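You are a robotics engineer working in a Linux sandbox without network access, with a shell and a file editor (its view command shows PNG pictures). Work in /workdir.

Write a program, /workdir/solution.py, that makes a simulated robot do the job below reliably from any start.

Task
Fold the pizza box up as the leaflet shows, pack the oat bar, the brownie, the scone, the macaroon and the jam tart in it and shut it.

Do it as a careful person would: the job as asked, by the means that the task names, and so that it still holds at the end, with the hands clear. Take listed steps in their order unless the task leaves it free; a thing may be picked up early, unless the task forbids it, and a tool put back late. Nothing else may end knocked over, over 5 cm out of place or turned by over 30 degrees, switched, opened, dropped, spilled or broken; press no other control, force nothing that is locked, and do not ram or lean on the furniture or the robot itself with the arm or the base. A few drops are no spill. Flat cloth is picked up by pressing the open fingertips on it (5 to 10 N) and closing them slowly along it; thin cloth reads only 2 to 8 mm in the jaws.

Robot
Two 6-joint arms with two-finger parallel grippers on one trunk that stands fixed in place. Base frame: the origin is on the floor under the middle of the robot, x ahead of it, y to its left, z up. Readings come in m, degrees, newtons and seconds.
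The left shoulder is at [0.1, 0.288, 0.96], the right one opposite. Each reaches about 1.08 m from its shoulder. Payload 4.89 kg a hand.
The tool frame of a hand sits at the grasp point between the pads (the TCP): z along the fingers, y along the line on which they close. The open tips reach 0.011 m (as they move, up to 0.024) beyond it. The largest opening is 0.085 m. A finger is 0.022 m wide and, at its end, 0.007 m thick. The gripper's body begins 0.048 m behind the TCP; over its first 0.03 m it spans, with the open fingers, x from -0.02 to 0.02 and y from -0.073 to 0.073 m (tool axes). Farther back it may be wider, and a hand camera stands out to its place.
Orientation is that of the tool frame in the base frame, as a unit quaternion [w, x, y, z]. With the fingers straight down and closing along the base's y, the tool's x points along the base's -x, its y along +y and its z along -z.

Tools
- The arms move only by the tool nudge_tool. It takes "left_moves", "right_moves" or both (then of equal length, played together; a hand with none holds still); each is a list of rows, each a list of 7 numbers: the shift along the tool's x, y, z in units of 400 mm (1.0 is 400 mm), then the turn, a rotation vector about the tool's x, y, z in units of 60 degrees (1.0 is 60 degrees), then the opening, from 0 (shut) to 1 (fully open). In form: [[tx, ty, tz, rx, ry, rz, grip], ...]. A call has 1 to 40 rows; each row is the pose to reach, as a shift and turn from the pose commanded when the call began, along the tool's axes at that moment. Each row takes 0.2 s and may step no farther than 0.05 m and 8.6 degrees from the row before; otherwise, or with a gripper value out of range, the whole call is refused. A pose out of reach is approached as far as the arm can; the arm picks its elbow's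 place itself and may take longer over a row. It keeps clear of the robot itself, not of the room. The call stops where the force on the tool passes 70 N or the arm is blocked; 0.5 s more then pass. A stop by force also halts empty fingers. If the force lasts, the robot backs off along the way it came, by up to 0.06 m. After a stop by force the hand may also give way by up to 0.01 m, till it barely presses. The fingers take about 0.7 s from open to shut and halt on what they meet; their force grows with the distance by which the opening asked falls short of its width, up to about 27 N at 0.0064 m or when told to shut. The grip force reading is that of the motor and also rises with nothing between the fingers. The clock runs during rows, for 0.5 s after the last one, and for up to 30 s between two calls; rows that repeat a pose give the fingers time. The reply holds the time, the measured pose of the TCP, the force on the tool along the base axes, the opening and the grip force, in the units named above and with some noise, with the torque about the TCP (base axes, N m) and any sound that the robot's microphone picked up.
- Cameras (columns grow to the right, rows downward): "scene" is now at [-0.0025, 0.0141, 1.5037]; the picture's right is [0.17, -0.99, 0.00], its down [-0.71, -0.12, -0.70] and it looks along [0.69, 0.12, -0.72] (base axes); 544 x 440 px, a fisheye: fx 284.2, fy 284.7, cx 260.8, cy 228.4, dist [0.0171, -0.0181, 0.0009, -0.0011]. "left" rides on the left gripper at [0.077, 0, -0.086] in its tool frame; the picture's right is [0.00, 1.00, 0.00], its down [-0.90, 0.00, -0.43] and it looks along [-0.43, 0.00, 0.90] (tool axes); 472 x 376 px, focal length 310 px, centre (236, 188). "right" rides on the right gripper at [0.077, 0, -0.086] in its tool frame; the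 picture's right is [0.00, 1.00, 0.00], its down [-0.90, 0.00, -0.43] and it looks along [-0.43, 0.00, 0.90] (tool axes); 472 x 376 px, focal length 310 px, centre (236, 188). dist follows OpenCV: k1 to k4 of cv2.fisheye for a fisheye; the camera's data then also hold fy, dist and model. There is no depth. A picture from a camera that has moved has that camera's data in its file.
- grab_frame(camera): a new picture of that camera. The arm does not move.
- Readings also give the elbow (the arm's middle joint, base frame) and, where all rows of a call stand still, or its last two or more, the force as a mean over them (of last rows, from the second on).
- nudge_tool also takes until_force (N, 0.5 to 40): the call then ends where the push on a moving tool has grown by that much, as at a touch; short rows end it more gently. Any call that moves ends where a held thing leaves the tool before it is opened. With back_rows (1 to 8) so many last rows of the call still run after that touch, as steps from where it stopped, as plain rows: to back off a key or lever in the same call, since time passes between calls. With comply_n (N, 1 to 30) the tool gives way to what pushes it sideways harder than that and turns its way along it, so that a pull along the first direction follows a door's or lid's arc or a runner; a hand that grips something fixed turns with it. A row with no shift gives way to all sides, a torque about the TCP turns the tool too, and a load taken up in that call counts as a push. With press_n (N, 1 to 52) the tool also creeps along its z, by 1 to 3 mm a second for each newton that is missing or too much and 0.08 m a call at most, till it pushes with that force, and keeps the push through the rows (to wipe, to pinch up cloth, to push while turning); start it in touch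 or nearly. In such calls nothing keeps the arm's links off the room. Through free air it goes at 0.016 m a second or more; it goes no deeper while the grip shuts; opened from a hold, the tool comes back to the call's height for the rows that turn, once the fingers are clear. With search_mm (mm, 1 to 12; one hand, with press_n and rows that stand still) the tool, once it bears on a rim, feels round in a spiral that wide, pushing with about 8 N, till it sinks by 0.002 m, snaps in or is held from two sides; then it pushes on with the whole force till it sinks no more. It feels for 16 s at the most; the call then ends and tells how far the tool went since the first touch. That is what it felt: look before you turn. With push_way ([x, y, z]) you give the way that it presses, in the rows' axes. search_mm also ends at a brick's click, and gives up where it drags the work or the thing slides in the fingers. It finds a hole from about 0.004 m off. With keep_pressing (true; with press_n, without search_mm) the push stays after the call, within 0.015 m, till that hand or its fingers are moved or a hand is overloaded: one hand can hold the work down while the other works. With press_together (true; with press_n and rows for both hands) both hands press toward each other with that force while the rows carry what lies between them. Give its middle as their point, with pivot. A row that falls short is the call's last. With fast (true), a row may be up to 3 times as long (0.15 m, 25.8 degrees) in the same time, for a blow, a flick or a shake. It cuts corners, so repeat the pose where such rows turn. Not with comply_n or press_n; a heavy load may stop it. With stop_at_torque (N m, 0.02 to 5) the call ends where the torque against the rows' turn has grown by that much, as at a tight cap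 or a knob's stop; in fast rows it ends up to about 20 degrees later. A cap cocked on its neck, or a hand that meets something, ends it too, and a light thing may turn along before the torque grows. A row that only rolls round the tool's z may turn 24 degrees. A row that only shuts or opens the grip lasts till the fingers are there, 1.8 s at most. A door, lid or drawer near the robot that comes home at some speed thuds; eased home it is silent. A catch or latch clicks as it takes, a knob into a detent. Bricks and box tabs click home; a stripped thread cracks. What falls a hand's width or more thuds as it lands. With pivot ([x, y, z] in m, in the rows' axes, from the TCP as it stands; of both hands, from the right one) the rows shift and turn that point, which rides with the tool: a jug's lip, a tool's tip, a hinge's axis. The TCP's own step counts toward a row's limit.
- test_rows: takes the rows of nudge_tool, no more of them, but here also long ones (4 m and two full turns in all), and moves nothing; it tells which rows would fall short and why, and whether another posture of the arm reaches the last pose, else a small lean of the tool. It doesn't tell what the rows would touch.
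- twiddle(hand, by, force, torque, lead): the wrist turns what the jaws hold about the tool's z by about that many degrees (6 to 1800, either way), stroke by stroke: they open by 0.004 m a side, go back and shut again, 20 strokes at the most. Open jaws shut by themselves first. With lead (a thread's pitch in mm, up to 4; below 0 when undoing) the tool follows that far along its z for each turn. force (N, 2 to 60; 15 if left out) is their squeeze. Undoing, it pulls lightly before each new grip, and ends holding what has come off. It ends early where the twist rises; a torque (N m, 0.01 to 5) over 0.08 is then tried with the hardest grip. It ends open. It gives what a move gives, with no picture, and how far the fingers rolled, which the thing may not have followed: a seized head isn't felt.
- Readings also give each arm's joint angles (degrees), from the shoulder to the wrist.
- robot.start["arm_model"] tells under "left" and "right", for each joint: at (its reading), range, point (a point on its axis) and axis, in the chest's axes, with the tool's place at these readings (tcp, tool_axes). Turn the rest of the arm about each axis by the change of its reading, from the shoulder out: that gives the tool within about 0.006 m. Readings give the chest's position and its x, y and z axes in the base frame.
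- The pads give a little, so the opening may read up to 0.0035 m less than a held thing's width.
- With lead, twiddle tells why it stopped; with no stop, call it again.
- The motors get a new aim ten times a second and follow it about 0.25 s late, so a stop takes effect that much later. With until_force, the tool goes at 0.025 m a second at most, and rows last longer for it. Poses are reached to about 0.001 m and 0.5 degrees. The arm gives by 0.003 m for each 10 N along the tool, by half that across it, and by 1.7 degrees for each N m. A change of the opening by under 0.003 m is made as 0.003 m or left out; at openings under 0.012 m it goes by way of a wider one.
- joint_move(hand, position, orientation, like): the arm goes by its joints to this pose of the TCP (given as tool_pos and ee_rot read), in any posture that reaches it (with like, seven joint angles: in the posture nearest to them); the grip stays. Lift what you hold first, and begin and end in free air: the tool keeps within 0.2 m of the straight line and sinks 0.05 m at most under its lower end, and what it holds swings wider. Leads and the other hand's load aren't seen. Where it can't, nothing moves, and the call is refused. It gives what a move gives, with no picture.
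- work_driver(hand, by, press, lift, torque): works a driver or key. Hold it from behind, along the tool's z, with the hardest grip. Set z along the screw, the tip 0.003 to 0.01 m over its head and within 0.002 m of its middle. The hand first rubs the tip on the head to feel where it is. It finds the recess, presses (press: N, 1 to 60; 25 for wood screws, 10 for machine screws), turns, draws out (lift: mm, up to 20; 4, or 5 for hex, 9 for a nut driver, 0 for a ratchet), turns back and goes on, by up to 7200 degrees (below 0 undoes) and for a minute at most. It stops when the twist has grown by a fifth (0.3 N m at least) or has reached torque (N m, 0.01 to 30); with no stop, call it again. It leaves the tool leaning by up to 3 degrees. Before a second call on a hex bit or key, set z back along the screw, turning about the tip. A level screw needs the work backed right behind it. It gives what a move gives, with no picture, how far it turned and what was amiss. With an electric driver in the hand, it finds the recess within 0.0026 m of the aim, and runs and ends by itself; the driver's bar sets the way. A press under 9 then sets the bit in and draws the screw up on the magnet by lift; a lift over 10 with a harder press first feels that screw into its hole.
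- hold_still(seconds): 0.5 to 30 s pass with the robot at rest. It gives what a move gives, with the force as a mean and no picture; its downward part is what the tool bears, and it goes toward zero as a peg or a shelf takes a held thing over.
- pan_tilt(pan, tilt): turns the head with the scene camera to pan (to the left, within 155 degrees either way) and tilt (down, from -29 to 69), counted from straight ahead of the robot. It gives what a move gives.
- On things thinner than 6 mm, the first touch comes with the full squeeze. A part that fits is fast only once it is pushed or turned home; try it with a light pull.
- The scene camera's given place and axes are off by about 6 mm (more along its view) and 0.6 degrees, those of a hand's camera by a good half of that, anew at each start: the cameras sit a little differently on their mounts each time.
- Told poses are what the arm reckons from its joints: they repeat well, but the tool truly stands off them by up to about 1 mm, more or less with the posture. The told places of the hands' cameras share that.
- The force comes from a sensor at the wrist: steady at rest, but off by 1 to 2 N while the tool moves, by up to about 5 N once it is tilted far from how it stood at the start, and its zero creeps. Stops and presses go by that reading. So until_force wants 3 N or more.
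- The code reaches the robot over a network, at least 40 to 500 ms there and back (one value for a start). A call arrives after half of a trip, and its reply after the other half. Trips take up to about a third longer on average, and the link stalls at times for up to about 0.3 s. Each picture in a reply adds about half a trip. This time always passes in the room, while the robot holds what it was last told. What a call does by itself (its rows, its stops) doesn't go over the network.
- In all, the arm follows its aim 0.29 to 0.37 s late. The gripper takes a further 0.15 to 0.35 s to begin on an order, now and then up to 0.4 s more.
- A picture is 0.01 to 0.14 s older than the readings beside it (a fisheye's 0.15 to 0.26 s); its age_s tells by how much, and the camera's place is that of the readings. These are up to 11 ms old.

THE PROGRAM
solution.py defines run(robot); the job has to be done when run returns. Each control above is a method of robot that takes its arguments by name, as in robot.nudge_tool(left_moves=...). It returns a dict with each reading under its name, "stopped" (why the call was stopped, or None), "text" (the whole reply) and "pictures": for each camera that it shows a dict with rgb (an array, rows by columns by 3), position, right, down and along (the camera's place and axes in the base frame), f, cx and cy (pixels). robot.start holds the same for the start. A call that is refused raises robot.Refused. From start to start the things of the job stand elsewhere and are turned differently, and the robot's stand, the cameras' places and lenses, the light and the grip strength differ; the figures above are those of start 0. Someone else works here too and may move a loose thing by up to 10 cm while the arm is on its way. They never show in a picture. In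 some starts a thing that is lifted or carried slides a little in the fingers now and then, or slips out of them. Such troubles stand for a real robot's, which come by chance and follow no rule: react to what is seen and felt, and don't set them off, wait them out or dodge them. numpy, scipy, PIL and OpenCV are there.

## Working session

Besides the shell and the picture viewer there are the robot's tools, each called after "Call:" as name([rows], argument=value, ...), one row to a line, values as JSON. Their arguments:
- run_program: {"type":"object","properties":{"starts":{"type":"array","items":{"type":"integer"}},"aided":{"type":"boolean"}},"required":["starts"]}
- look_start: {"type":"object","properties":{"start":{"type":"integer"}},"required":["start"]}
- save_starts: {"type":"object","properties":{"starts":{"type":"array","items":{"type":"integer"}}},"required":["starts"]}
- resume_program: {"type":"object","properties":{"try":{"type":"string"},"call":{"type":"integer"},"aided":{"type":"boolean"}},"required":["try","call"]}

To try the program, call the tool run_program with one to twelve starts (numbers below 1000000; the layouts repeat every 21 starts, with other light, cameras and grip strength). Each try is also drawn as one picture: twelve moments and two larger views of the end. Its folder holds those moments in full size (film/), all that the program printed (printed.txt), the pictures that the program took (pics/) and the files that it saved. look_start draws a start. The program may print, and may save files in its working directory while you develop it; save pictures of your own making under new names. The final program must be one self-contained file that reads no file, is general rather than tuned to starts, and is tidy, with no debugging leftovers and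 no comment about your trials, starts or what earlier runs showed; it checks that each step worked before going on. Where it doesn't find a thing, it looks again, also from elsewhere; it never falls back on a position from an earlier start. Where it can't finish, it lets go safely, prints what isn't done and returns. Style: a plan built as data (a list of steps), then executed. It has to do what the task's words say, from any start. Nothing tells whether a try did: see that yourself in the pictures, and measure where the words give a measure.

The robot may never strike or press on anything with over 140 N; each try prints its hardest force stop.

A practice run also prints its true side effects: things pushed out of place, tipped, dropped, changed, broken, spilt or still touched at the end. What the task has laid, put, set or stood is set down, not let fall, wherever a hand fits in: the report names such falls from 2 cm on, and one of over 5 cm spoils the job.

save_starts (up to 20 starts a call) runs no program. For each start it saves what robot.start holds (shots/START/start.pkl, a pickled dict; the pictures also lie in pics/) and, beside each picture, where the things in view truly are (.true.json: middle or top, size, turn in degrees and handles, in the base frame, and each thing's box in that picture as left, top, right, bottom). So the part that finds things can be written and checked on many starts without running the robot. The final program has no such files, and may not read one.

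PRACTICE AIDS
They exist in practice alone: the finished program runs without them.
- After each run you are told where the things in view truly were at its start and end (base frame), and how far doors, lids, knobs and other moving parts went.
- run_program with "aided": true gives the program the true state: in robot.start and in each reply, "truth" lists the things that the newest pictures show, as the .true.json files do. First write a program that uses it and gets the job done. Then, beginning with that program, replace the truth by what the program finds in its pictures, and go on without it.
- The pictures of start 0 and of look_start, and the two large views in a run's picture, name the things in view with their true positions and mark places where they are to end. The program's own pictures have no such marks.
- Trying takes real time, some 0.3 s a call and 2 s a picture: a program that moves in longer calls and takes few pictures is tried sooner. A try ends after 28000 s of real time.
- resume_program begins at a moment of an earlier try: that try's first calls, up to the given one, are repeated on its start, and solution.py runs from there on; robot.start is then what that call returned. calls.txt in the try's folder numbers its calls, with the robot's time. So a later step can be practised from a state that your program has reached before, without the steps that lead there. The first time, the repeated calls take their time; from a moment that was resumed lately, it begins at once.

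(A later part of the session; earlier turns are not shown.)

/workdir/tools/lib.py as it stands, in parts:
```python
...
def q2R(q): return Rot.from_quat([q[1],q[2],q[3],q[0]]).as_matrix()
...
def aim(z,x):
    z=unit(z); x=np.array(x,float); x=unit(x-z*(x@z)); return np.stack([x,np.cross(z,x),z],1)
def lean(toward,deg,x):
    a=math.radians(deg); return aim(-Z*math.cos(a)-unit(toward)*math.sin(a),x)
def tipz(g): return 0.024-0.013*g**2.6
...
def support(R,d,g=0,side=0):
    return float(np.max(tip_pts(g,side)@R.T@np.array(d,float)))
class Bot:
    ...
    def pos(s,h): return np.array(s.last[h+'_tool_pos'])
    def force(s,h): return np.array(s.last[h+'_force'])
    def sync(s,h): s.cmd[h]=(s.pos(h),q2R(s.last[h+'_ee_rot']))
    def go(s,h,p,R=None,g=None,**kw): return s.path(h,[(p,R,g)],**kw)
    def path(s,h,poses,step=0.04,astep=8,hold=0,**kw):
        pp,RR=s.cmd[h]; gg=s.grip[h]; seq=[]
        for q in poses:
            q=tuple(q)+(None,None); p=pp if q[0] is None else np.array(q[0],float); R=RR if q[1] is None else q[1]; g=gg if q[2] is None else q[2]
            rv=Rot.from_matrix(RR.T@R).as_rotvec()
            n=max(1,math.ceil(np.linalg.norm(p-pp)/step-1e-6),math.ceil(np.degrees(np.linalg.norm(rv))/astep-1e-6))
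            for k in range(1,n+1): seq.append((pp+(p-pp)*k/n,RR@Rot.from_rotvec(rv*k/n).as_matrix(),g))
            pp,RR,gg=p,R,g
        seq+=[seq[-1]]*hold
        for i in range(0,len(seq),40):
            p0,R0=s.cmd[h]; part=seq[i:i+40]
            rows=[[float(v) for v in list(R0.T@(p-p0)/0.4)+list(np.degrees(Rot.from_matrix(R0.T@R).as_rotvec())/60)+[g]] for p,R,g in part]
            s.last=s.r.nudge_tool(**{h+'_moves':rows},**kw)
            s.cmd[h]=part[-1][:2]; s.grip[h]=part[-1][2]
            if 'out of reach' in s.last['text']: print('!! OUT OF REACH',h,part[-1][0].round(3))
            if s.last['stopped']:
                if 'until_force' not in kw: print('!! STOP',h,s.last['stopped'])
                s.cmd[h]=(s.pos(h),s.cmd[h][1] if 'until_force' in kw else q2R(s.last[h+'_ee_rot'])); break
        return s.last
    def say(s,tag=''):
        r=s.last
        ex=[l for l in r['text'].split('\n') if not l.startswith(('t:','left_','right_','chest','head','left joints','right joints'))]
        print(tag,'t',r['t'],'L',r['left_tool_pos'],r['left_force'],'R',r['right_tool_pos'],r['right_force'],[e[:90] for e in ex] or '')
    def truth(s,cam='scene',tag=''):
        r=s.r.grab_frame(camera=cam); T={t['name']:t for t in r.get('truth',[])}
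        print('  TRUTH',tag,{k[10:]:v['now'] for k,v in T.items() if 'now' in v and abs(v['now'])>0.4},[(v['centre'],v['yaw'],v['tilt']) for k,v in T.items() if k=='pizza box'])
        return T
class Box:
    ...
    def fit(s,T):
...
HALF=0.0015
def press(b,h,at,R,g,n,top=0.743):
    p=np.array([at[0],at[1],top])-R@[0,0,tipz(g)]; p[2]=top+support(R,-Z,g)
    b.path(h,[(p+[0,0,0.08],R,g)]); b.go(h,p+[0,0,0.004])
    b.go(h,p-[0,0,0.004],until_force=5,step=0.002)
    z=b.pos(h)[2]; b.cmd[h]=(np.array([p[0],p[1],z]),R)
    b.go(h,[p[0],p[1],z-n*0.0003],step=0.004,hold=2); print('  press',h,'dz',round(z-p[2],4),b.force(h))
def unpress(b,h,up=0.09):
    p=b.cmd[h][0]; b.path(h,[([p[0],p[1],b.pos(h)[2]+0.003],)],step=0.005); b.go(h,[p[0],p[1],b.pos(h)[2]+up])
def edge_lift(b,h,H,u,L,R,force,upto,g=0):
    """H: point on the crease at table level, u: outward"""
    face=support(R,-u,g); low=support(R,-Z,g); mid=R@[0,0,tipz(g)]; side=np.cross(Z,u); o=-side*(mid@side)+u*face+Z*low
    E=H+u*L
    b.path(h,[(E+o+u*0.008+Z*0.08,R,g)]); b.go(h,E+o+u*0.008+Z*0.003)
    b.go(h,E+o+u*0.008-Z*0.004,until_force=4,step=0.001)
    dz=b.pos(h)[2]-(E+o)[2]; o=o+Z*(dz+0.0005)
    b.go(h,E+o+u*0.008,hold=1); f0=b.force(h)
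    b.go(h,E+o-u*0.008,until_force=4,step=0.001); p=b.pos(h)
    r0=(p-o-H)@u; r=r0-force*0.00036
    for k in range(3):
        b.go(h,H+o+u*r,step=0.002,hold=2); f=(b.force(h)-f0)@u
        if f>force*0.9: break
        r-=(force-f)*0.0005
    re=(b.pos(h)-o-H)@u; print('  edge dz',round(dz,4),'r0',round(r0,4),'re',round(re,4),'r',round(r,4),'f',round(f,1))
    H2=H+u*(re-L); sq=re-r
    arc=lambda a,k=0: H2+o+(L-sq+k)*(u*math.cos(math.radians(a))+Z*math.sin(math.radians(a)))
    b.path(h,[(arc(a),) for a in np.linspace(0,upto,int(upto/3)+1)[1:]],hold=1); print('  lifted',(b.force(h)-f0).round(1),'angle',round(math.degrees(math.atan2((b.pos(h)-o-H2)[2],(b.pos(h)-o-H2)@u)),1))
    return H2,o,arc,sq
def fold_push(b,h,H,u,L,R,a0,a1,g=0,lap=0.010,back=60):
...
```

Call:
run_program(starts=[10], aided=true)

```text
start 10: the program ran to its end; ended at 107 s after 60 calls; force stops 0; side effects: none; picture: runs/016_start10/film.png
truly, at the start (base frame, m): pizza box middle [0.763, 0.003, 0.741], turned -180.0 degrees; oat bar middle [0.866, 0.435, 0.76], turned -18.0 degrees; pizza box inside top [0.763, 0.001, 0.743], turned -180.0 degrees; brownie middle [0.769, 0.458, 0.762], turned -98.0 degrees; scone middle [0.883, 0.345, 0.763], turned -84.0 degrees; macaroon middle [0.797, 0.363, 0.763], turned 166.0 degrees; jam tart middle [0.712, 0.386, 0.76], turned 166.0 degrees; pizza box right back ear middle [0.648, -0.119, 0.741], turned to 0.0 degrees (shut 90.0, open 0.0); pizza box right side middle [0.647, 0.002, 0.741], turned to 0.0 degrees (shut 90.0, open 0.0); pizza box right lid wing middle [0.658, -0.24, 0.741], turned to 0.0 degrees (shut 90.0, open 0.0); pizza box back wall middle [0.764, -0.119, 0.741], turned to -0.0 degrees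 (shut 90.0, open 0.0); pizza box right front ear middle [0.646, 0.124, 0.741], turned to -0.0 degrees (shut 90.0, open 0.0); pizza box lid middle [0.765, -0.236, 0.741], turned to 0.0 degrees (shut 90.0, open 0.0); pizza box front wall middle [0.763, 0.124, 0.741], turned to -0.0 degrees (shut 90.0, open 0.0); serving board middle [0.807, 0.406, 0.745], turned -104.0 degrees
truly, at the end (base frame, m): pizza box middle [0.725, 0.002, 0.741], turned -177.0 degrees; oat bar middle [0.866, 0.435, 0.76], turned -18.0 degrees; pizza box inside top [0.725, 0.0, 0.743], turned -177.0 degrees; brownie middle [0.769, 0.458, 0.762], turned -98.0 degrees; scone middle [0.883, 0.345, 0.763], turned -84.0 degrees; macaroon middle [0.797, 0.363, 0.763], turned 166.0 degrees; jam tart middle [0.712, 0.386, 0.76], turned 166.0 degrees; pizza box front wall middle [0.719, 0.124, 0.742], turned to 0.0 degrees (shut 90.0, open 0.0); pizza box right side middle [0.608, -0.004, 0.742], turned to 1.1 degrees (shut 90.0, open 0.0); pizza box left back ear middle [0.847, -0.114, 0.742], turned to 0.1 degrees (shut 90.0, open 0.0); pizza box wall top middle [0.718, 0.152, 0.742], turned to -0.0 degrees (shut 90.0, open 0.0); pizza box left lid wing middle [0.843, -0.234, 0.742], turned to 0.0 degrees (shut 90.0, open 0.0); pizza box left side middle [0.842, 0.007, 0.742], turned to 0.1 degrees (shut 90.0, open 0.0); pizza box right front ear middle [0.603, 0.119, 0.742], turned to 0.0 degrees (shut 90.0, open 0.0); pizza box back wall middle [0.731, -0.12, 0.742], turned to 0.0 degrees (shut 90.0, open 0.0); pizza box inner wall middle [0.717, 0.18, 0.742], turned to -0.0 degrees (shut 90.0, open 0.0)
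truly, parts that move: pizza box right back ear turns from 90 (shut) to 0 (open) degrees: 0 at the start, 0 to 0.2 on the way, 0.2 at the end; pizza box right side turns from 90 (shut) to 0 (open) degrees: 0 at the start, 0 to 1.1 on the way, 1.1 at the end; pizza box right lid wing turns from 90 (shut) to 0 (open) degrees: 0 at the start, 0 to 0 on the way, 0 at the end; pizza box back wall turns from 90 (shut) to 0 (open) degrees: -0 at the start, -0 to -0 on the way, 0 at the end; pizza box right front ear turns from 90 (shut) to 0 (open) degrees: -0 at the start, -0 to -0 on the way, 0 at the end; pizza box lid turns from 90 (shut) to 0 (open) degrees: 0 at the start, 0 to 0 on the way, -0 at the end; pizza box front wall turns from 90 (shut) to 0 (open) degrees: -0 at the start, -0 to 0.1 on the way, 0 at the end; pizza box lid flap turns from 90 (shut) to 0 (open) degrees: 0 at the start, 0 to 0 on the way, 0 at the end
  TRUTH  {} [([0.763, 0.003, 0.741], -180.0, 0)]
  press left dz -0.0001 [-1.2  1.2  8.2]
dragged t 12.9 L [0.6655, -0.0303, 0.7592] [2.8, 1.7, 6.6] R [0.5005, -0.3499, 1.0504] [-0.3, 0.2, 0.2] 
!! STOP left stopped in row 2 (left hand): the held thing left the tool; the commanded pose is now the measured one
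  TRUTH  {} [([0.705, 0.002, 0.741], -177.0, 0)]
  box [0.7048 0.0025 0.74  ] 2.9
  press left dz -0.0001 [-2.9  0.6 25. ]
  edge dz -0.0033 r0 0.0488 re 0.0333 r 0.0273 f 9.4
  lifted [-0.8  0.1  0.2] angle 54.5
  TRUTH held {'right side': 1.1} [([0.725, 0.002, 0.741], -177.0, 0)]
  TRUTH rel {'right side': 1.1} [([0.725, 0.002, 0.741], -177.0, 0)]
  pushed [-0.8  0.1  0.3] [-0.0001 -0.0001  0.0003]
  TRUTH held {'right side': 1.1} [([0.725, 0.002, 0.741], -177.0, 0)]
  TRUTH rel {'right side': 1.1} [([0.725, 0.002, 0.741], -177.0, 0)]
  box [0.7248 0.0018 0.74  ] 2.6
  press left dz 0.0077 [-2.2  1.1 10.2]
!! OUT OF REACH right [0.88  0.004 0.844]
  edge dz 0.0012 r0 0.0398 re 0.0166 r 0.0104 f 0.3
  lifted [0.6 0.4 0.4] angle 59.7
  TRUTH held {'right side': 1.1} [([0.725, 0.002, 0.741], -177.0, 0)]
  TRUTH rel {'right side': 1.1} [([0.725, 0.002, 0.741], -177.0, 0)]
  pushed [0.  0.2 0.4] [-0.0014 -0.0097  0.0044]
  TRUTH held {'right side': 1.1} [([0.725, 0.002, 0.741], -177.0, 0)]
  TRUTH rel {'right side': 1.1} [([0.725, 0.002, 0.741], -177.0, 0)]
  box [0.7252 0.0018 0.74  ] 2.6
```

View /workdir/runs/016_start10/film.png

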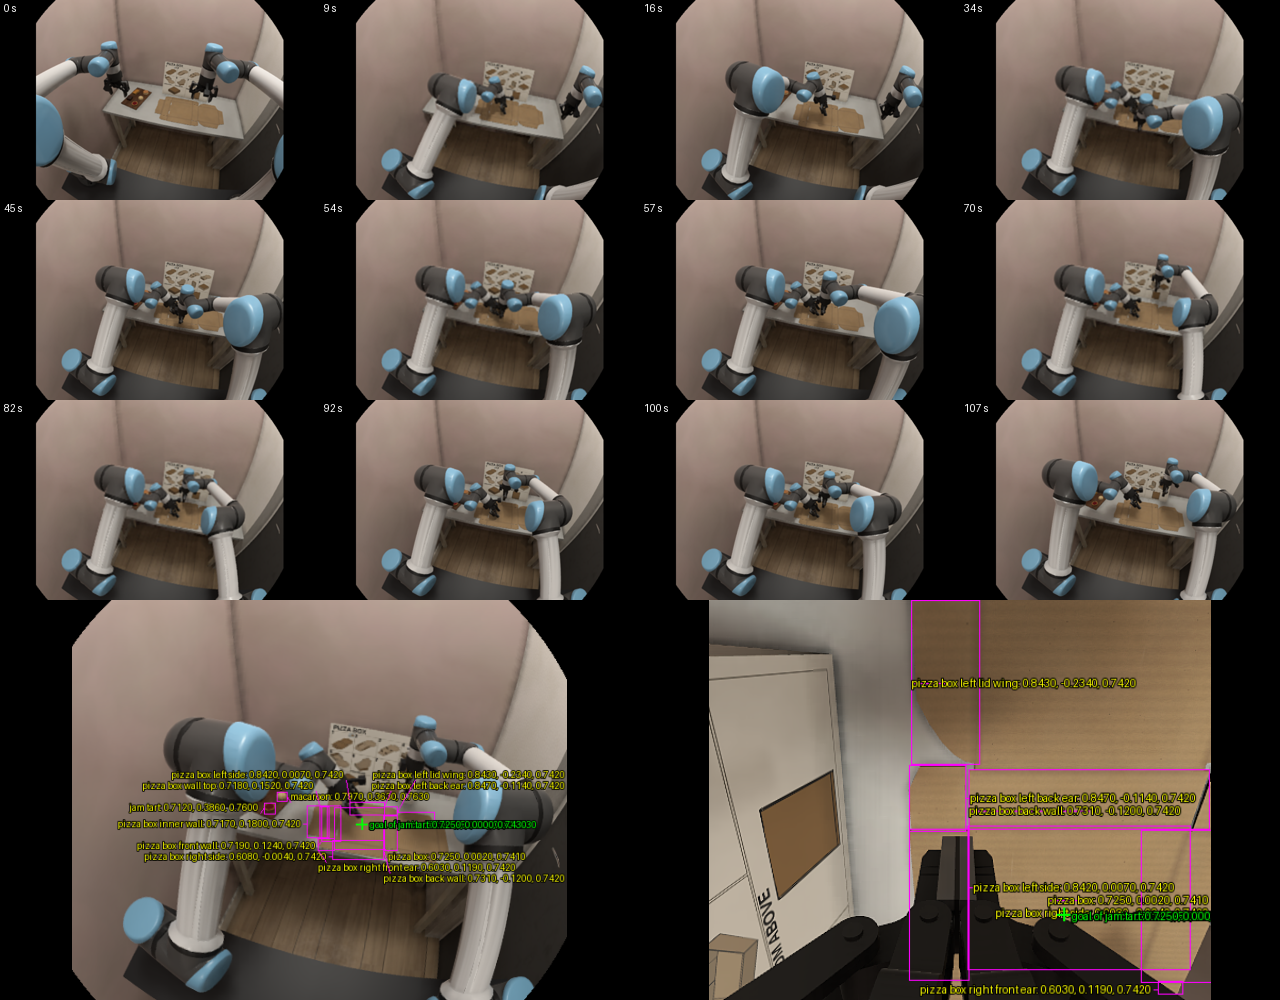

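```bash
cd /workdir; head -24 runs/013_start10/printed.txt; cat runs/016_start10/calls.txt | head -30
```

```text
0.002 t 54.0 L [0.7917, 0.0337, 0.7623] [1.0, 0.5, 33.1] R [0.6267, -0.0513, 0.7798] [-14.7, -3.5, -0.3] 
  TRUTH  {'right side': 19.4} [([0.768, 0.003, 0.741], -179.0, 0)]
0.004 t 55.6 L [0.7918, 0.0336, 0.7621] [-0.2, 0.2, 34.4] R [0.6283, -0.0511, 0.7832] [-14.7, -3.3, 0.3] 
  TRUTH  {'right side': 23.5} [([0.768, 0.003, 0.741], -179.0, 0)]
0.007 t 57.2 L [0.7919, 0.0337, 0.762] [1.1, 0.2, 34.3] R [0.6316, -0.0512, 0.7873] [-16.1, -3.2, 2.9] 
  TRUTH  {'right side': 29.3} [([0.769, 0.003, 0.741], -179.0, 0)]
0.011 t 58.8 L [0.792, 0.0339, 0.762] [2.1, 0.2, 33.9] R [0.6345, -0.0509, 0.7909] [-18.1, -4.0, 6.5] 
  TRUTH  {'right side': 34.2} [([0.77, 0.003, 0.741], -178.0, 0)]
0.016 t 60.4 L [0.7926, 0.0345, 0.7621] [3.2, 1.1, 34.4] R [0.6393, -0.0512, 0.7949] [-20.0, -3.9, 9.9] 
  TRUTH  {'right side': 40.1} [([0.771, 0.004, 0.741], -178.0, 0)]
70 t 62.6 L [0.7926, 0.0345, 0.7621] [2.4, 1.5, 34.4] R [0.6515, -0.0509, 0.8055] [-11.7, -2.7, 10.4] 
  TRUTH held {'right side': 59.3} [([0.771, 0.004, 0.741], -178.0, 0)]
back t 65.8 L [0.7928, 0.0347, 0.7624] [1.1, 2.1, 36.1] R [0.6177, -0.0506, 0.7851] [-0.1, -0.1, -0.2] 
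  TRUTH released {'right side': 28.8} [([0.771, 0.004, 0.741], -178.0, 0)]
90 t 69.6 L [0.7924, 0.0346, 0.7621] [1.4, 1.4, 35.0] R [0.6677, -0.0502, 0.8049] [-0.9, -0.1, 0.1] 
  TRUTH held {'right side': 28.8} [([0.771, 0.004, 0.741], -178.0, 0)]
back t 71.8 L [0.7926, 0.0346, 0.7622] [1.4, 2.2, 34.9] R [0.6282, -0.0508, 0.7939] [0.3, -0.2, -0.3] 
  TRUTH released {'right side': 28.8} [([0.771, 0.004, 0.741], -178.0, 0)]
110 t 74.8 L [0.7925, 0.0346, 0.7622] [0.8, 1.9, 35.6] R [0.6819, -0.0503, 0.8023] [-0.4, -0.1, -0.1] 
  TRUTH held {'right side': 28.8} [([0.771, 0.004, 0.741], -178.0, 0)]
back t 77.0 L [0.7926, 0.0346, 0.7622] [1.0, 2.0, 35.6] R [0.6412, -0.0504, 0.7991] [0.1, -0.1, -0.1] 
  TRUTH released {'right side': 28.8} [([0.771, 0.004, 0.741], -178.0, 0)]
130 t 80.0 L [0.7925, 0.0346, 0.7622] [0.3, 1.8, 35.5] R [0.694, -0.0497, 0.7968] [-0.7, 0.1, -0.2] 
  TRUTH held {'right side': 28.8} [([0.771, 0.004, 0.741], -178.0, 0)]
1 2.1 s nudge_tool
2 2.3 s grab_frame
3 6.1 s nudge_tool
4 7.2 s nudge_tool
5 8.9 s nudge_tool
6 10.5 s nudge_tool
7 12.9 s nudge_tool
8 14.0 s nudge_tool
9 15.3 s nudge_tool
10 15.5 s grab_frame
11 16.9 s nudge_tool
12 18.1 s nudge_tool
13 19.8 s nudge_tool
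14 22.4 s nudge_tool
15 25.7 s nudge_tool
16 27.1 s nudge_tool
17 28.3 s nudge_tool
18 30.4 s nudge_tool
19 31.6 s nudge_tool
20 34.4 s nudge_tool
21 36.2 s nudge_tool
22 38.2 s nudge_tool
23 40.1 s nudge_tool
24 44.7 s nudge_tool
25 44.9 s grab_frame
26 46.1 s nudge_tool
27 46.3 s grab_frame
28 47.9 s nudge_tool
29 53.9 s nudge_tool
30 54.1 s grab_frame
```

```bash
cd /workdir; python - <<'E'
s=open('tools/lib.py').read()
s=s.replace("""    b.go(h,[p[0],p[1],z-n*0.0003],step=0.004,hold=2); print('  press',h,'dz',round(z-p[2],4),b.force(h))""",
"""    q=np.array([p[0],p[1],z-n*0.0003])
    for k in range(4):
        b.go(h,q,step=0.004,hold=2); f=b.force(h)[2]
        if f>0.88*n: break
        q[2]-=(n-f)*(z-q[2])/max(f,0.4*n)
    print('  press',h,'dz',round(z-p[2],4),b.force(h),'depth',round(z-q[2],4),'defl',(b.pos(h)-[p[0],p[1],z]).round(4),'w',b.last[h+'_gripper_width'])""")
s=s.replace("""        for i in range(0,len(seq),40):
            p0,R0=s.cmd[h]; part=seq[i:i+40]""","""        i=0
        while i<len(seq):
            p0,R0=s.cmd[h]; part=seq[i:i+40]; i+=40""")
s=s.replace("""            if s.last['stopped']:
""","""            if s.last['stopped'] and 'left the tool' in s.last['stopped']:
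                s.sync(h); return s.path(h,poses[-1:],step=step,astep=astep,hold=hold,**kw)
            if s.last['stopped']:
""")
open('tools/lib.py','w').write(s)
E
cat > tools/e1.py <<'E'
def run(robot):
    b=Bot(robot); B=Box([0.705,0.002],3)
    Rw=aim(-Z,-B.Y)
    b.go('right',B(-0.16,-0.1,0.15),Rw,0)
    for name,R,g in (('H1',lean(B.Y,40,-B.Y),0.7),('H2',lean(B.Y,40,-B.Y),0.0),('H3',lean(B.Y,25,B.X),0.0),('H4',lean(B.X,10,-B.X),0.7)):
        print(name)
        press(b,'left',B(0.03,0.0),R,g,45); fl=b.force('left'); pl=b.pos('left')
        E=B(-0.1405-0.007,0,0.024+0.0008)
        b.path('right',[(E-B.X*0.01+Z*0.05,),(E-B.X*0.01,)])
        b.go('right',E+B.X*0.006,until_force=4,step=0.001); p=b.pos('right')
        for d in (0.004,0.008,0.012,0.016):
            b.go('right',p+B.X*d,step=0.002,hold=2)
            print('   ',d,'moved',round((b.pos('right')-p)@B.X,4),'FR',b.force('right'),'dFL',(b.force('left')-fl).round(1),'dL',(b.pos('left')-pl).round(4),'w',b.last['left_gripper_width'])
        b.path('right',[(E-B.X*0.02,),(E-B.X*0.02+Z*0.05,)])
        unpress(b,'left'); B.fit(b.truth())
E
cat tools/lib.py tools/e1.py > solution.py
```

```text
(no output)
```

Call:
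resume_program(try="016_start10", call=10, aided=true)

```text
start 10: the program ran to its end; ended at 139 s after 64 calls; force stops 2, the hardest at 76 N; side effects: none; picture: runs/017_start10/film.png
truly, at the start (base frame, m): pizza box middle [0.763, 0.003, 0.741], turned -180.0 degrees; oat bar middle [0.866, 0.435, 0.76], turned -18.0 degrees; pizza box inside top [0.763, 0.001, 0.743], turned -180.0 degrees; brownie middle [0.769, 0.458, 0.762], turned -98.0 degrees; scone middle [0.883, 0.345, 0.763], turned -84.0 degrees; macaroon middle [0.797, 0.363, 0.763], turned 166.0 degrees; jam tart middle [0.712, 0.386, 0.76], turned 166.0 degrees; pizza box right back ear middle [0.648, -0.119, 0.741], turned to 0.0 degrees (shut 90.0, open 0.0); pizza box right side middle [0.647, 0.002, 0.741], turned to 0.0 degrees (shut 90.0, open 0.0); pizza box right lid wing middle [0.658, -0.24, 0.741], turned to 0.0 degrees (shut 90.0, open 0.0); pizza box back wall middle [0.764, -0.119, 0.741], turned to -0.0 degrees (shut 90.0, open 0.0); pizza box right front ear middle [0.646, 0.124, 0.741], turned to -0.0 degrees (shut 90.0, open 0.0); pizza box lid middle [0.765, -0.236, 0.741], turned to 0.0 degrees (shut 90.0, open 0.0); pizza box front wall middle [0.763, 0.124, 0.741], turned to -0.0 degrees (shut 90.0, open 0.0); serving board middle [0.807, 0.406, 0.745], turned -104.0 degrees
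truly, at the end (base frame, m): pizza box middle [0.73, -0.003, 0.741], turned -179.0 degrees; oat bar middle [0.866, 0.435, 0.76], turned -18.0 degrees; pizza box inside top [0.73, -0.005, 0.743], turned -179.0 degrees; brownie middle [0.769, 0.458, 0.762], turned -98.0 degrees; scone middle [0.883, 0.345, 0.763], turned -84.0 degrees; macaroon middle [0.797, 0.363, 0.763], turned 166.0 degrees; jam tart middle [0.712, 0.386, 0.76], turned 166.0 degrees; pizza box right side middle [0.613, -0.005, 0.742], turned to 0.2 degrees (shut 90.0, open 0.0); pizza box right back ear middle [0.616, -0.127, 0.742], turned to 0.3 degrees (shut 90.0, open 0.0); pizza box right front ear middle [0.611, 0.117, 0.742], turned to 0.4 degrees (shut 90.0, open 0.0); pizza box left side middle [0.847, 0.0, 0.742], turned to 0.4 degrees (shut 90.0, open 0.0); pizza box front wall middle [0.727, 0.119, 0.742], turned to 0.2 degrees (shut 90.0, open 0.0); pizza box back wall middle [0.733, -0.125, 0.742], turned to 0.0 degrees (shut 90.0, open 0.0); pizza box wall top middle [0.727, 0.147, 0.742], turned to -0.1 degrees (shut 90.0, open 0.0); pizza box left front ear middle [0.844, 0.122, 0.742], turned to 0.5 degrees (shut 90.0, open 0.0); leaflet middle [0.983, -0.011, 0.888], turned -92.0 degrees
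truly, parts that move: pizza box right back ear turns from 90 (shut) to 0 (open) degrees: 0 at the start, 0 to 0.3 on the way, 0.3 at the end; pizza box right side turns from 90 (shut) to 0 (open) degrees: 0 at the start, -0.2 to 0.4 on the way, 0.2 at the end; pizza box right lid wing turns from 90 (shut) to 0 (open) degrees: 0 at the start, 0 to 0 on the way, 0 at the end; pizza box back wall turns from 90 (shut) to 0 (open) degrees: -0 at the start, -0 to 0.2 on the way, 0 at the end; pizza box right front ear turns from 90 (shut) to 0 (open) degrees: -0 at the start, -0 to 0.4 on the way, 0.4 at the end; pizza box lid turns from 90 (shut) to 0 (open) degrees: 0 at the start, 0 to 0 on the way, -0 at the end; pizza box front wall turns from 90 (shut) to 0 (open) degrees: -0 at the start, -0 to 0.5 on the way, 0.2 at the end; pizza box lid flap turns from 90 (shut) to 0 (open) degrees: 0 at the start, 0 to 0 on the way, 0 at the end
] dL [0.0011 0.0014 0.0021] w 0.058
    0.012 moved 0.0114 FR [-3.1  0.2  5.9] dFL [  4.9   4.5 -40. ] dL [0.0012 0.0014 0.0021] w 0.058
    0.016 moved 0.0147 FR [-3.4  0.8  6. ] dFL [  5.4   4.5 -40.1] dL [0.0012 0.0014 0.0021] w 0.058
  TRUTH  {} [([0.705, 0.002, 0.741], -177.0, 0)]
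  box [0.7052 0.0018 0.74  ] 3.0
H2
  press left dz 0.0168 [-15.1   6.2  60.5] depth 0.0473 defl [ 0.0031  0.0002 -0.0183] w 0.0
    0.004 moved 0.0032 FR [-3.   1.   6.1] dFL [ 14.7  -3.7 -56.1] dL [0.001  0.0004 0.0005] w 0.0
    0.008 moved 0.0066 FR [-3.9  0.4  7.1] dFL [ 14.7  -3.6 -56.3] dL [0.0011 0.0004 0.0005] w 0.0
    0.012 moved 0.0105 FR [-4.4  0.1  7.4] dFL [ 15.   -3.5 -56.4] dL [0.0011 0.0004 0.0005] w 0.0
    0.016 moved 0.0142 FR [-4.4  0.3  7.2] dFL [ 15.2  -3.4 -56.5] dL [0.0011 0.0004 0.0005] w 0.0
  TRUTH  {} [([0.706, 0.002, 0.741], -177.0, 0)]
  box [0.7064 0.0016 0.74  ] 2.7
H3
!! OUT OF REACH left [0.736 0.013 0.848]
!! STOP left stopped in row 8 (left hand): the force on the tool passed its limit at 74 N (the readings are from after the stop); the commanded pose is now the measured one
!! STOP left stopped in row 11 (left hand): the force on the tool passed its limit at 76 N (the readings are from after the stop); the commanded pose is now the measured one
  press left dz 0.0362 [-3.7  3.1  8.6] depth 1.1344 defl [ 0.0348 -0.0063 -0.0381] w 0.0
    0.004 moved 0.002 FR [-0.3  0.   0.7] dFL [ 1.3 -1.  -0.7] dL [ 0.001  -0.0001  0.    ] w 0.0
    0.008 moved 0.0043 FR [-5.7  0.2  2.8] dFL [ 4.6 -1.8 -1.7] dL [ 0.0018 -0.0001  0.0002] w 0.0
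    0.012 moved 0.0079 FR [-8.  -0.5  3.2] dFL [ 6.7 -1.6 -1.9] dL [0.0025 0.0002 0.0002] w 0.0
    0.016 moved 0.0103 FR [-12.5  -1.9   4.3] dFL [ 6.7 -1.3 -2.1] dL [0.0025 0.0003 0.0002] w 0.0
  TRUTH  {} [([0.719, 0.001, 0.741], -177.0, 0)]
  box [7.194e-01 6.000e-04 7.400e-01] 2.7
H4
  press left dz 0.0001 [-6.7 10.7 52.5] depth 0.0573 defl [ 0.0064  0.0002 -0.0348] w 0.088
    0.004 moved 0.0013 FR [-5.6  0.   0.5] dFL [  7.7  -9.5 -43.4] dL [ 0.0034 -0.0003  0.0042] w 0.088
    0.008 moved 0.0044 FR [-11.   -1.5   3.9] dFL [ 12.7 -10.8 -43.2] dL [ 0.0046 -0.0002  0.0055] w 0.088
    0.012 moved 0.0076 FR [-13.6  -0.4   3.7] dFL [ 13.4 -10.9 -41.3] dL [0.0049 0.     0.0064] w 0.088
    0.016 moved 0.0112 FR [-14.9  -0.2   4.8] dFL [ 13.4  -9.9 -40. ] dL [0.005  0.0002 0.0072] w 0.088
  TRUTH  {'left front ear': 0.5, 'left back ear': 0.5} [([0.73, -0.003, 0.741], -179.0, 0)]
  box [ 0.7298 -0.003   0.74  ] 1.2
```

```bash
cd /workdir; head -12 runs/017_start10/printed.txt; cat runs/017_start10/calls.txt | sed -n 10,30p; ls runs/017_start10/film
```

```text
H1
  press left dz -0.0001 [-6.3 -0.9 46.1] depth 0.0245 defl [ 0.0018 -0.0012 -0.0024] w 0.0664
    0.004 moved 0.003 FR [-3.4 -0.2  5.2] dFL [  5.3   4.6 -40.1] dL [0.0011 0.0014 0.0021] w 0.058
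    0.008 moved 0.0063 FR [-3.4 -0.2  5.9] dFL [  5.2   4.6 -40. ] dL [0.0011 0.0014 0.0021] w 0.058
    0.012 moved 0.0114 FR [-3.1  0.2  5.9] dFL [  4.9   4.5 -40. ] dL [0.0012 0.0014 0.0021] w 0.058
    0.016 moved 0.0147 FR [-3.4  0.8  6. ] dFL [  5.4   4.5 -40.1] dL [0.0012 0.0014 0.0021] w 0.058
  TRUTH  {} [([0.705, 0.002, 0.741], -177.0, 0)]
  box [0.7052 0.0018 0.74  ] 3.0
H2
  press left dz 0.0168 [-15.1   6.2  60.5] depth 0.0473 defl [ 0.0031  0.0002 -0.0183] w 0.0
    0.004 moved 0.0032 FR [-3.   1.   6.1] dFL [ 14.7  -3.7 -56.1] dL [0.001  0.0004 0.0005] w 0.0
    0.008 moved 0.0066 FR [-3.9  0.4  7.1] dFL [ 14.7  -3.6 -56.3] dL [0.0011 0.0004 0.0005] w 0.0
10 15.5 s grab_frame
11 18.9 s nudge_tool
12 20.2 s nudge_tool
13 21.4 s nudge_tool
14 23.1 s nudge_tool
15 25.6 s nudge_tool
16 28.0 s nudge_tool
17 32.0 s nudge_tool
18 35.5 s nudge_tool
19 37.1 s nudge_tool
20 38.7 s nudge_tool
21 40.2 s nudge_tool
22 41.8 s nudge_tool
23 43.1 s nudge_tool
24 45.1 s nudge_tool
25 46.5 s nudge_tool
26 46.6 s grab_frame
27 48.3 s nudge_tool
28 49.5 s nudge_tool
29 51.1 s nudge_tool
30 53.0 s nudge_tool
00_0s.png
01_13s.png
02_21s.png
03_42s.png
04_53s.png
05_67s.png
06_72s.png
07_86s.png
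08_101s.png
09_118s.png
10_135s.png
11_139s.png
```

View /workdir/runs/017_start10/film.png

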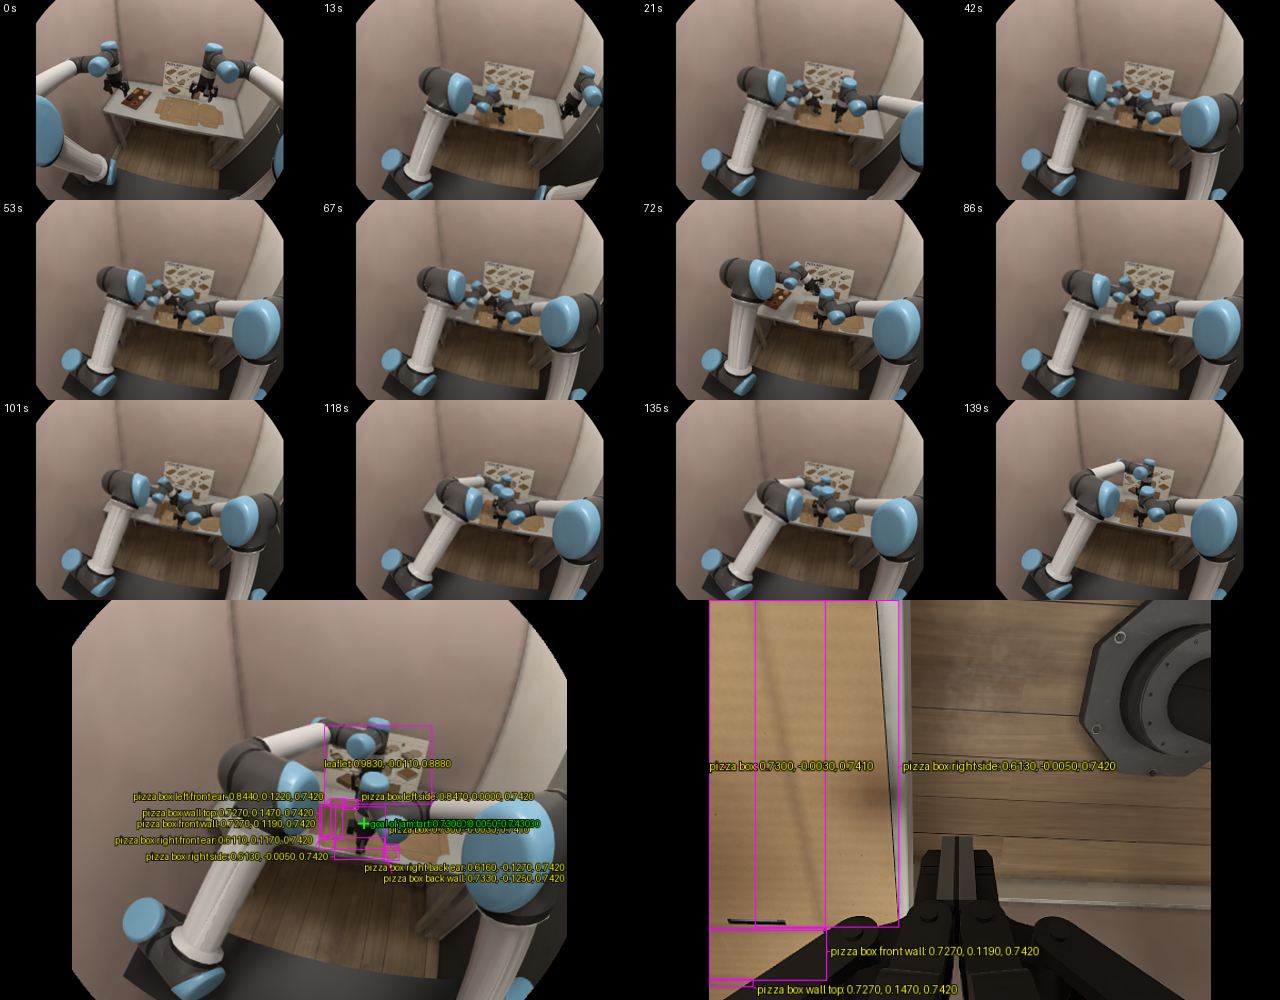

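```bash
cd /workdir; python - <<'E'
s=open('tools/lib.py').read()
a=s.index('def press('); e=s.index('def edge_lift')
s=s[:a]+'''def press(b,h,at,R,g,n,top=0.743,keep=True):
    p=np.array([at[0],at[1],top])-R@[0,0,tipz(g)]; p[2]=top+support(R,-Z,g)
    b.path(h,[(p+[0,0,0.08],R,g)]); b.check(h); b.go(h,p+[0,0,0.003])
    b.go(h,None,hold=7,press_n=n,push_way=[float(v) for v in R.T@-Z],**({'keep_pressing':True} if keep else {}))
    print('  press',h,b.force(h),'defl',(b.pos(h)-p).round(4),'w',b.last[h+'_gripper_width'])
def unpress(b,h,up=0.09):
    p=b.cmd[h][0]; b.path(h,[(p+[0,0,0.035],)],step=0.012); b.check(h); b.go(h,p+[0,0,up])
'''+s[e:]
s=s.replace("""    def go(s,h""","""    def check(s,h):
        e=s.pos(h)-s.cmd[h][0]; a=np.degrees(Rot.from_matrix(s.cmd[h][1].T@q2R(s.last[h+'_ee_rot'])).magnitude())
        if np.linalg.norm(e)>0.0012 or a>0.7: print('  resync',h,e.round(4),round(a,1)); s.sync(h)
    def go(s,h""")
s=s.replace("b.path(h,[(E+o+u*0.008+Z*0.08,R,g)]); b.go(h,E+o+u*0.008+Z*0.003)","b.path(h,[(E+o+u*0.008+Z*0.08,R,g)]); b.check(h); b.go(h,E+o+u*0.008+Z*0.003,R)")
s=s.replace("b.go(h,p+[0,0,0.003])","b.go(h,p+[0,0,0.003],R)")
s=s.replace("o=o+Z*(dz+0.0005)","o=o+Z*(dz+0.0004)")
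open('tools/lib.py','w').write(s)
E
cat > tools/e1.py <<'E'
def run(robot):
    b=Bot(robot); B=Box([0.763,0.003],0)
    b.go('right',[0.5,-0.35,1.05],g=0); B.fit(b.truth())
    R=lean(B.Y,25,-B.Y)
    press(b,'left',B(0,-0.04),R,0.9,20,keep=False)
    p=b.cmd['left'][0]; b.go('left',p+[-0.11,0,0],step=0.01,hold=1,press_n=20,push_way=[float(v) for v in R.T@-Z]); b.say('dragged')
    unpress(b,'left'); B.fit(b.truth())
    for s in (-1,1):
        u=B.X*s
        press(b,'left',B(-s*0.02+0.01,0.01),lean(B.Y,40,-B.Y),0.7,45)
        R=aim(-Z,-B.Y)
        if s<0: b.go('right',B(-0.15,-0.1,0.15),R)
        else: b.path('right',[(B(0,-0.15,0.15),R),(B(0.15,-0.1,0.15),)])
        H,o,arc,sq=edge_lift(b,'right',B(s*0.0915,-0.005),u,0.049,R,16,55); b.say()
        b.truth(tag='held')
        b.go('right',arc(50,sq+0.012),step=0.01); b.check('right'); b.truth(tag='rel')
        at=fold_push(b,'right',H,u,0.049,R,20,136); b.truth(tag='held')
        b.path('right',[(at(a),) for a in range(130,69,-10)]+[(at(70)+Z*0.08,)]); B.fit(b.truth(tag='rel'))
        b.go('right',B(s*0.1,-0.15,0.15))
        unpress(b,'left')
E
cat tools/lib.py tools/e1.py > solution.py
```

```text
(no output)
```

Call:
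run_program(starts=[10], aided=true)

```text
start 10: the program ran to its end; ended at 107 s after 59 calls; force stops 0; side effects: none; picture: runs/018_start10/film.png
truly, at the start (base frame, m): pizza box middle [0.763, 0.003, 0.741], turned -180.0 degrees; oat bar middle [0.866, 0.435, 0.76], turned -18.0 degrees; pizza box inside top [0.763, 0.001, 0.743], turned -180.0 degrees; brownie middle [0.769, 0.458, 0.762], turned -98.0 degrees; scone middle [0.883, 0.345, 0.763], turned -84.0 degrees; macaroon middle [0.797, 0.363, 0.763], turned 166.0 degrees; jam tart middle [0.712, 0.386, 0.76], turned 166.0 degrees; pizza box right back ear middle [0.648, -0.119, 0.741], turned to 0.0 degrees (shut 90.0, open 0.0); pizza box right side middle [0.647, 0.002, 0.741], turned to 0.0 degrees (shut 90.0, open 0.0); pizza box right lid wing middle [0.658, -0.24, 0.741], turned to 0.0 degrees (shut 90.0, open 0.0); pizza box back wall middle [0.764, -0.119, 0.741], turned to -0.0 degrees (shut 90.0, open 0.0); pizza box right front ear middle [0.646, 0.124, 0.741], turned to -0.0 degrees (shut 90.0, open 0.0); pizza box lid middle [0.765, -0.236, 0.741], turned to 0.0 degrees (shut 90.0, open 0.0); pizza box front wall middle [0.763, 0.124, 0.741], turned to -0.0 degrees (shut 90.0, open 0.0); serving board middle [0.807, 0.406, 0.745], turned -104.0 degrees
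truly, at the end (base frame, m): pizza box middle [0.695, 0.003, 0.741], turned -177.0 degrees; oat bar middle [0.866, 0.435, 0.76], turned -18.0 degrees; pizza box inside top [0.695, 0.001, 0.743], turned -177.0 degrees; brownie middle [0.769, 0.458, 0.762], turned -98.0 degrees; scone middle [0.883, 0.345, 0.763], turned -84.0 degrees; macaroon middle [0.797, 0.363, 0.763], turned 166.0 degrees; jam tart middle [0.712, 0.386, 0.76], turned 166.0 degrees; pizza box left back ear middle [0.801, -0.113, 0.765], turned to -0.1 degrees (shut 90.0, open 0.0); pizza box right side middle [0.594, -0.002, 0.765], turned to 68.4 degrees (shut 90.0, open 0.0); pizza box left side middle [0.795, 0.008, 0.765], turned to 69.9 degrees (shut 90.0, open 0.0); pizza box front wall middle [0.688, 0.125, 0.742], turned to 0.1 degrees (shut 90.0, open 0.0); pizza box right front ear middle [0.588, 0.12, 0.765], turned to 0.1 degrees (shut 90.0, open 0.0); pizza box wall top middle [0.687, 0.153, 0.742], turned to -0.0 degrees (shut 90.0, open 0.0); pizza box left lid wing middle [0.814, -0.233, 0.742], turned to 0.1 degrees (shut 90.0, open 0.0); pizza box left front ear middle [0.788, 0.131, 0.765], turned to -0.1 degrees (shut 90.0, open 0.0); pizza box back wall middle [0.701, -0.119, 0.742], turned to 0.1 degrees (shut 90.0, open 0.0)
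truly, parts that move: pizza box right back ear turns from 90 (shut) to 0 (open) degrees: 0 at the start, 0 to 0.4 on the way, 0.2 at the end; pizza box right side turns from 90 (shut) to 0 (open) degrees: 0 at the start, 0 to 130.9 on the way, 68.4 at the end; pizza box right lid wing turns from 90 (shut) to 0 (open) degrees: 0 at the start, 0 to 0 on the way, 0 at the end; pizza box back wall turns from 90 (shut) to 0 (open) degrees: -0 at the start, -0 to 0.1 on the way, 0.1 at the end; pizza box right front ear turns from 90 (shut) to 0 (open) degrees: -0 at the start, -0 to 0.3 on the way, 0.1 at the end; pizza box lid turns from 90 (shut) to 0 (open) degrees: 0 at the start, 0 to 0 on the way, -0 at the end; pizza box front wall turns from 90 (shut) to 0 (open) degrees: -0 at the start, -0 to 0.4 on the way, 0.1 at the end; pizza box lid flap turns from 90 (shut) to 0 (open) degrees: 0 at the start, 0 to 0 on the way, 0 at the end
  TRUTH  {} [([0.763, 0.003, 0.741], -180.0, 0)]
  press left [-1.7 -0.7 19.3] defl [ 0.0012 -0.0001 -0.002 ] w 0.08
dragged t 14.5 L [0.6582, -0.0299, 0.7572] [6.4, 2.4, 19.6] R [0.4996, -0.3498, 1.0502] [-0.1, 0.1, -0.2] 
  TRUTH  {'right side': 0.5, 'left side': 0.5} [([0.693, 0.002, 0.741], -177.0, 0)]
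  box [0.6932 0.0023 0.74  ] 3.0
  press left [-6.5 -0.8 45.7] defl [ 0.001  -0.001  -0.0024] w 0.0656
  edge dz -0.0039 r0 0.0485 re 0.0472 r 0.0418 f 15.0
  lifted [-11.8  -3.7   6.2] angle 52.3
 t 45.2 L [0.7236, 0.0254, 0.7621] [-4.2, -0.3, 44.4] R [0.5675, -0.0096, 0.7986] [-12.0, -3.5, 6.5] 
  TRUTH held {'right side': 50.7, 'left side': 0.5} [([0.695, 0.003, 0.741], -177.0, 0)]
  TRUTH rel {'right side': 22.0, 'left side': 0.5} [([0.695, 0.003, 0.741], -177.0, 0)]
  pushed [-3.6 -0.2  1.9] [-0.0017  0.0004  0.0006]
  TRUTH held {'right side': 130.9, 'left side': 0.5} [([0.695, 0.003, 0.741], -177.0, 0)]
  TRUTH rel {'left side': 0.5, 'right side': 68.5} [([0.695, 0.003, 0.741], -177.0, 0)]
  box [0.6954 0.0028 0.74  ] 3.2
  press left [-5.2 -0.3 46.9] defl [ 0.0013 -0.0005 -0.0021] w 0.0652
  resync right [-0.0024  0.0014  0.0007] 0.3
  edge dz -0.001 r0 0.0479 re 0.0454 r 0.0396 f 18.4
  lifted [9.3 0.8 4.7] angle 54.9
 t 88.7 L [0.6853, 0.0237, 0.7622] [-5.7, -0.6, 46.2] R [0.8187, 0.0044, 0.8036] [9.4, 0.9, 5.1] 
  TRUTH held {'left side': 55.7, 'right side': 68.4} [([0.695, 0.003, 0.741], -177.0, 0)]
  TRUTH rel {'left side': 25.0, 'right side': 68.4} [([0.695, 0.003, 0.741], -177.0, 0)]
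  pushed [2.8 0.2 1.5] [ 0.0006 -0.0004  0.0012]
  TRUTH held {'left side': 133.2, 'right side': 68.4} [([0.695, 0.003, 0.741], -177.0, 0)]
  TRUTH rel {'right side': 68.4, 'left side': 69.9} [([0.695, 0.003, 0.741], -177.0, 0)]
  box [0.6948 0.0028 0.74  ] 3.0
```

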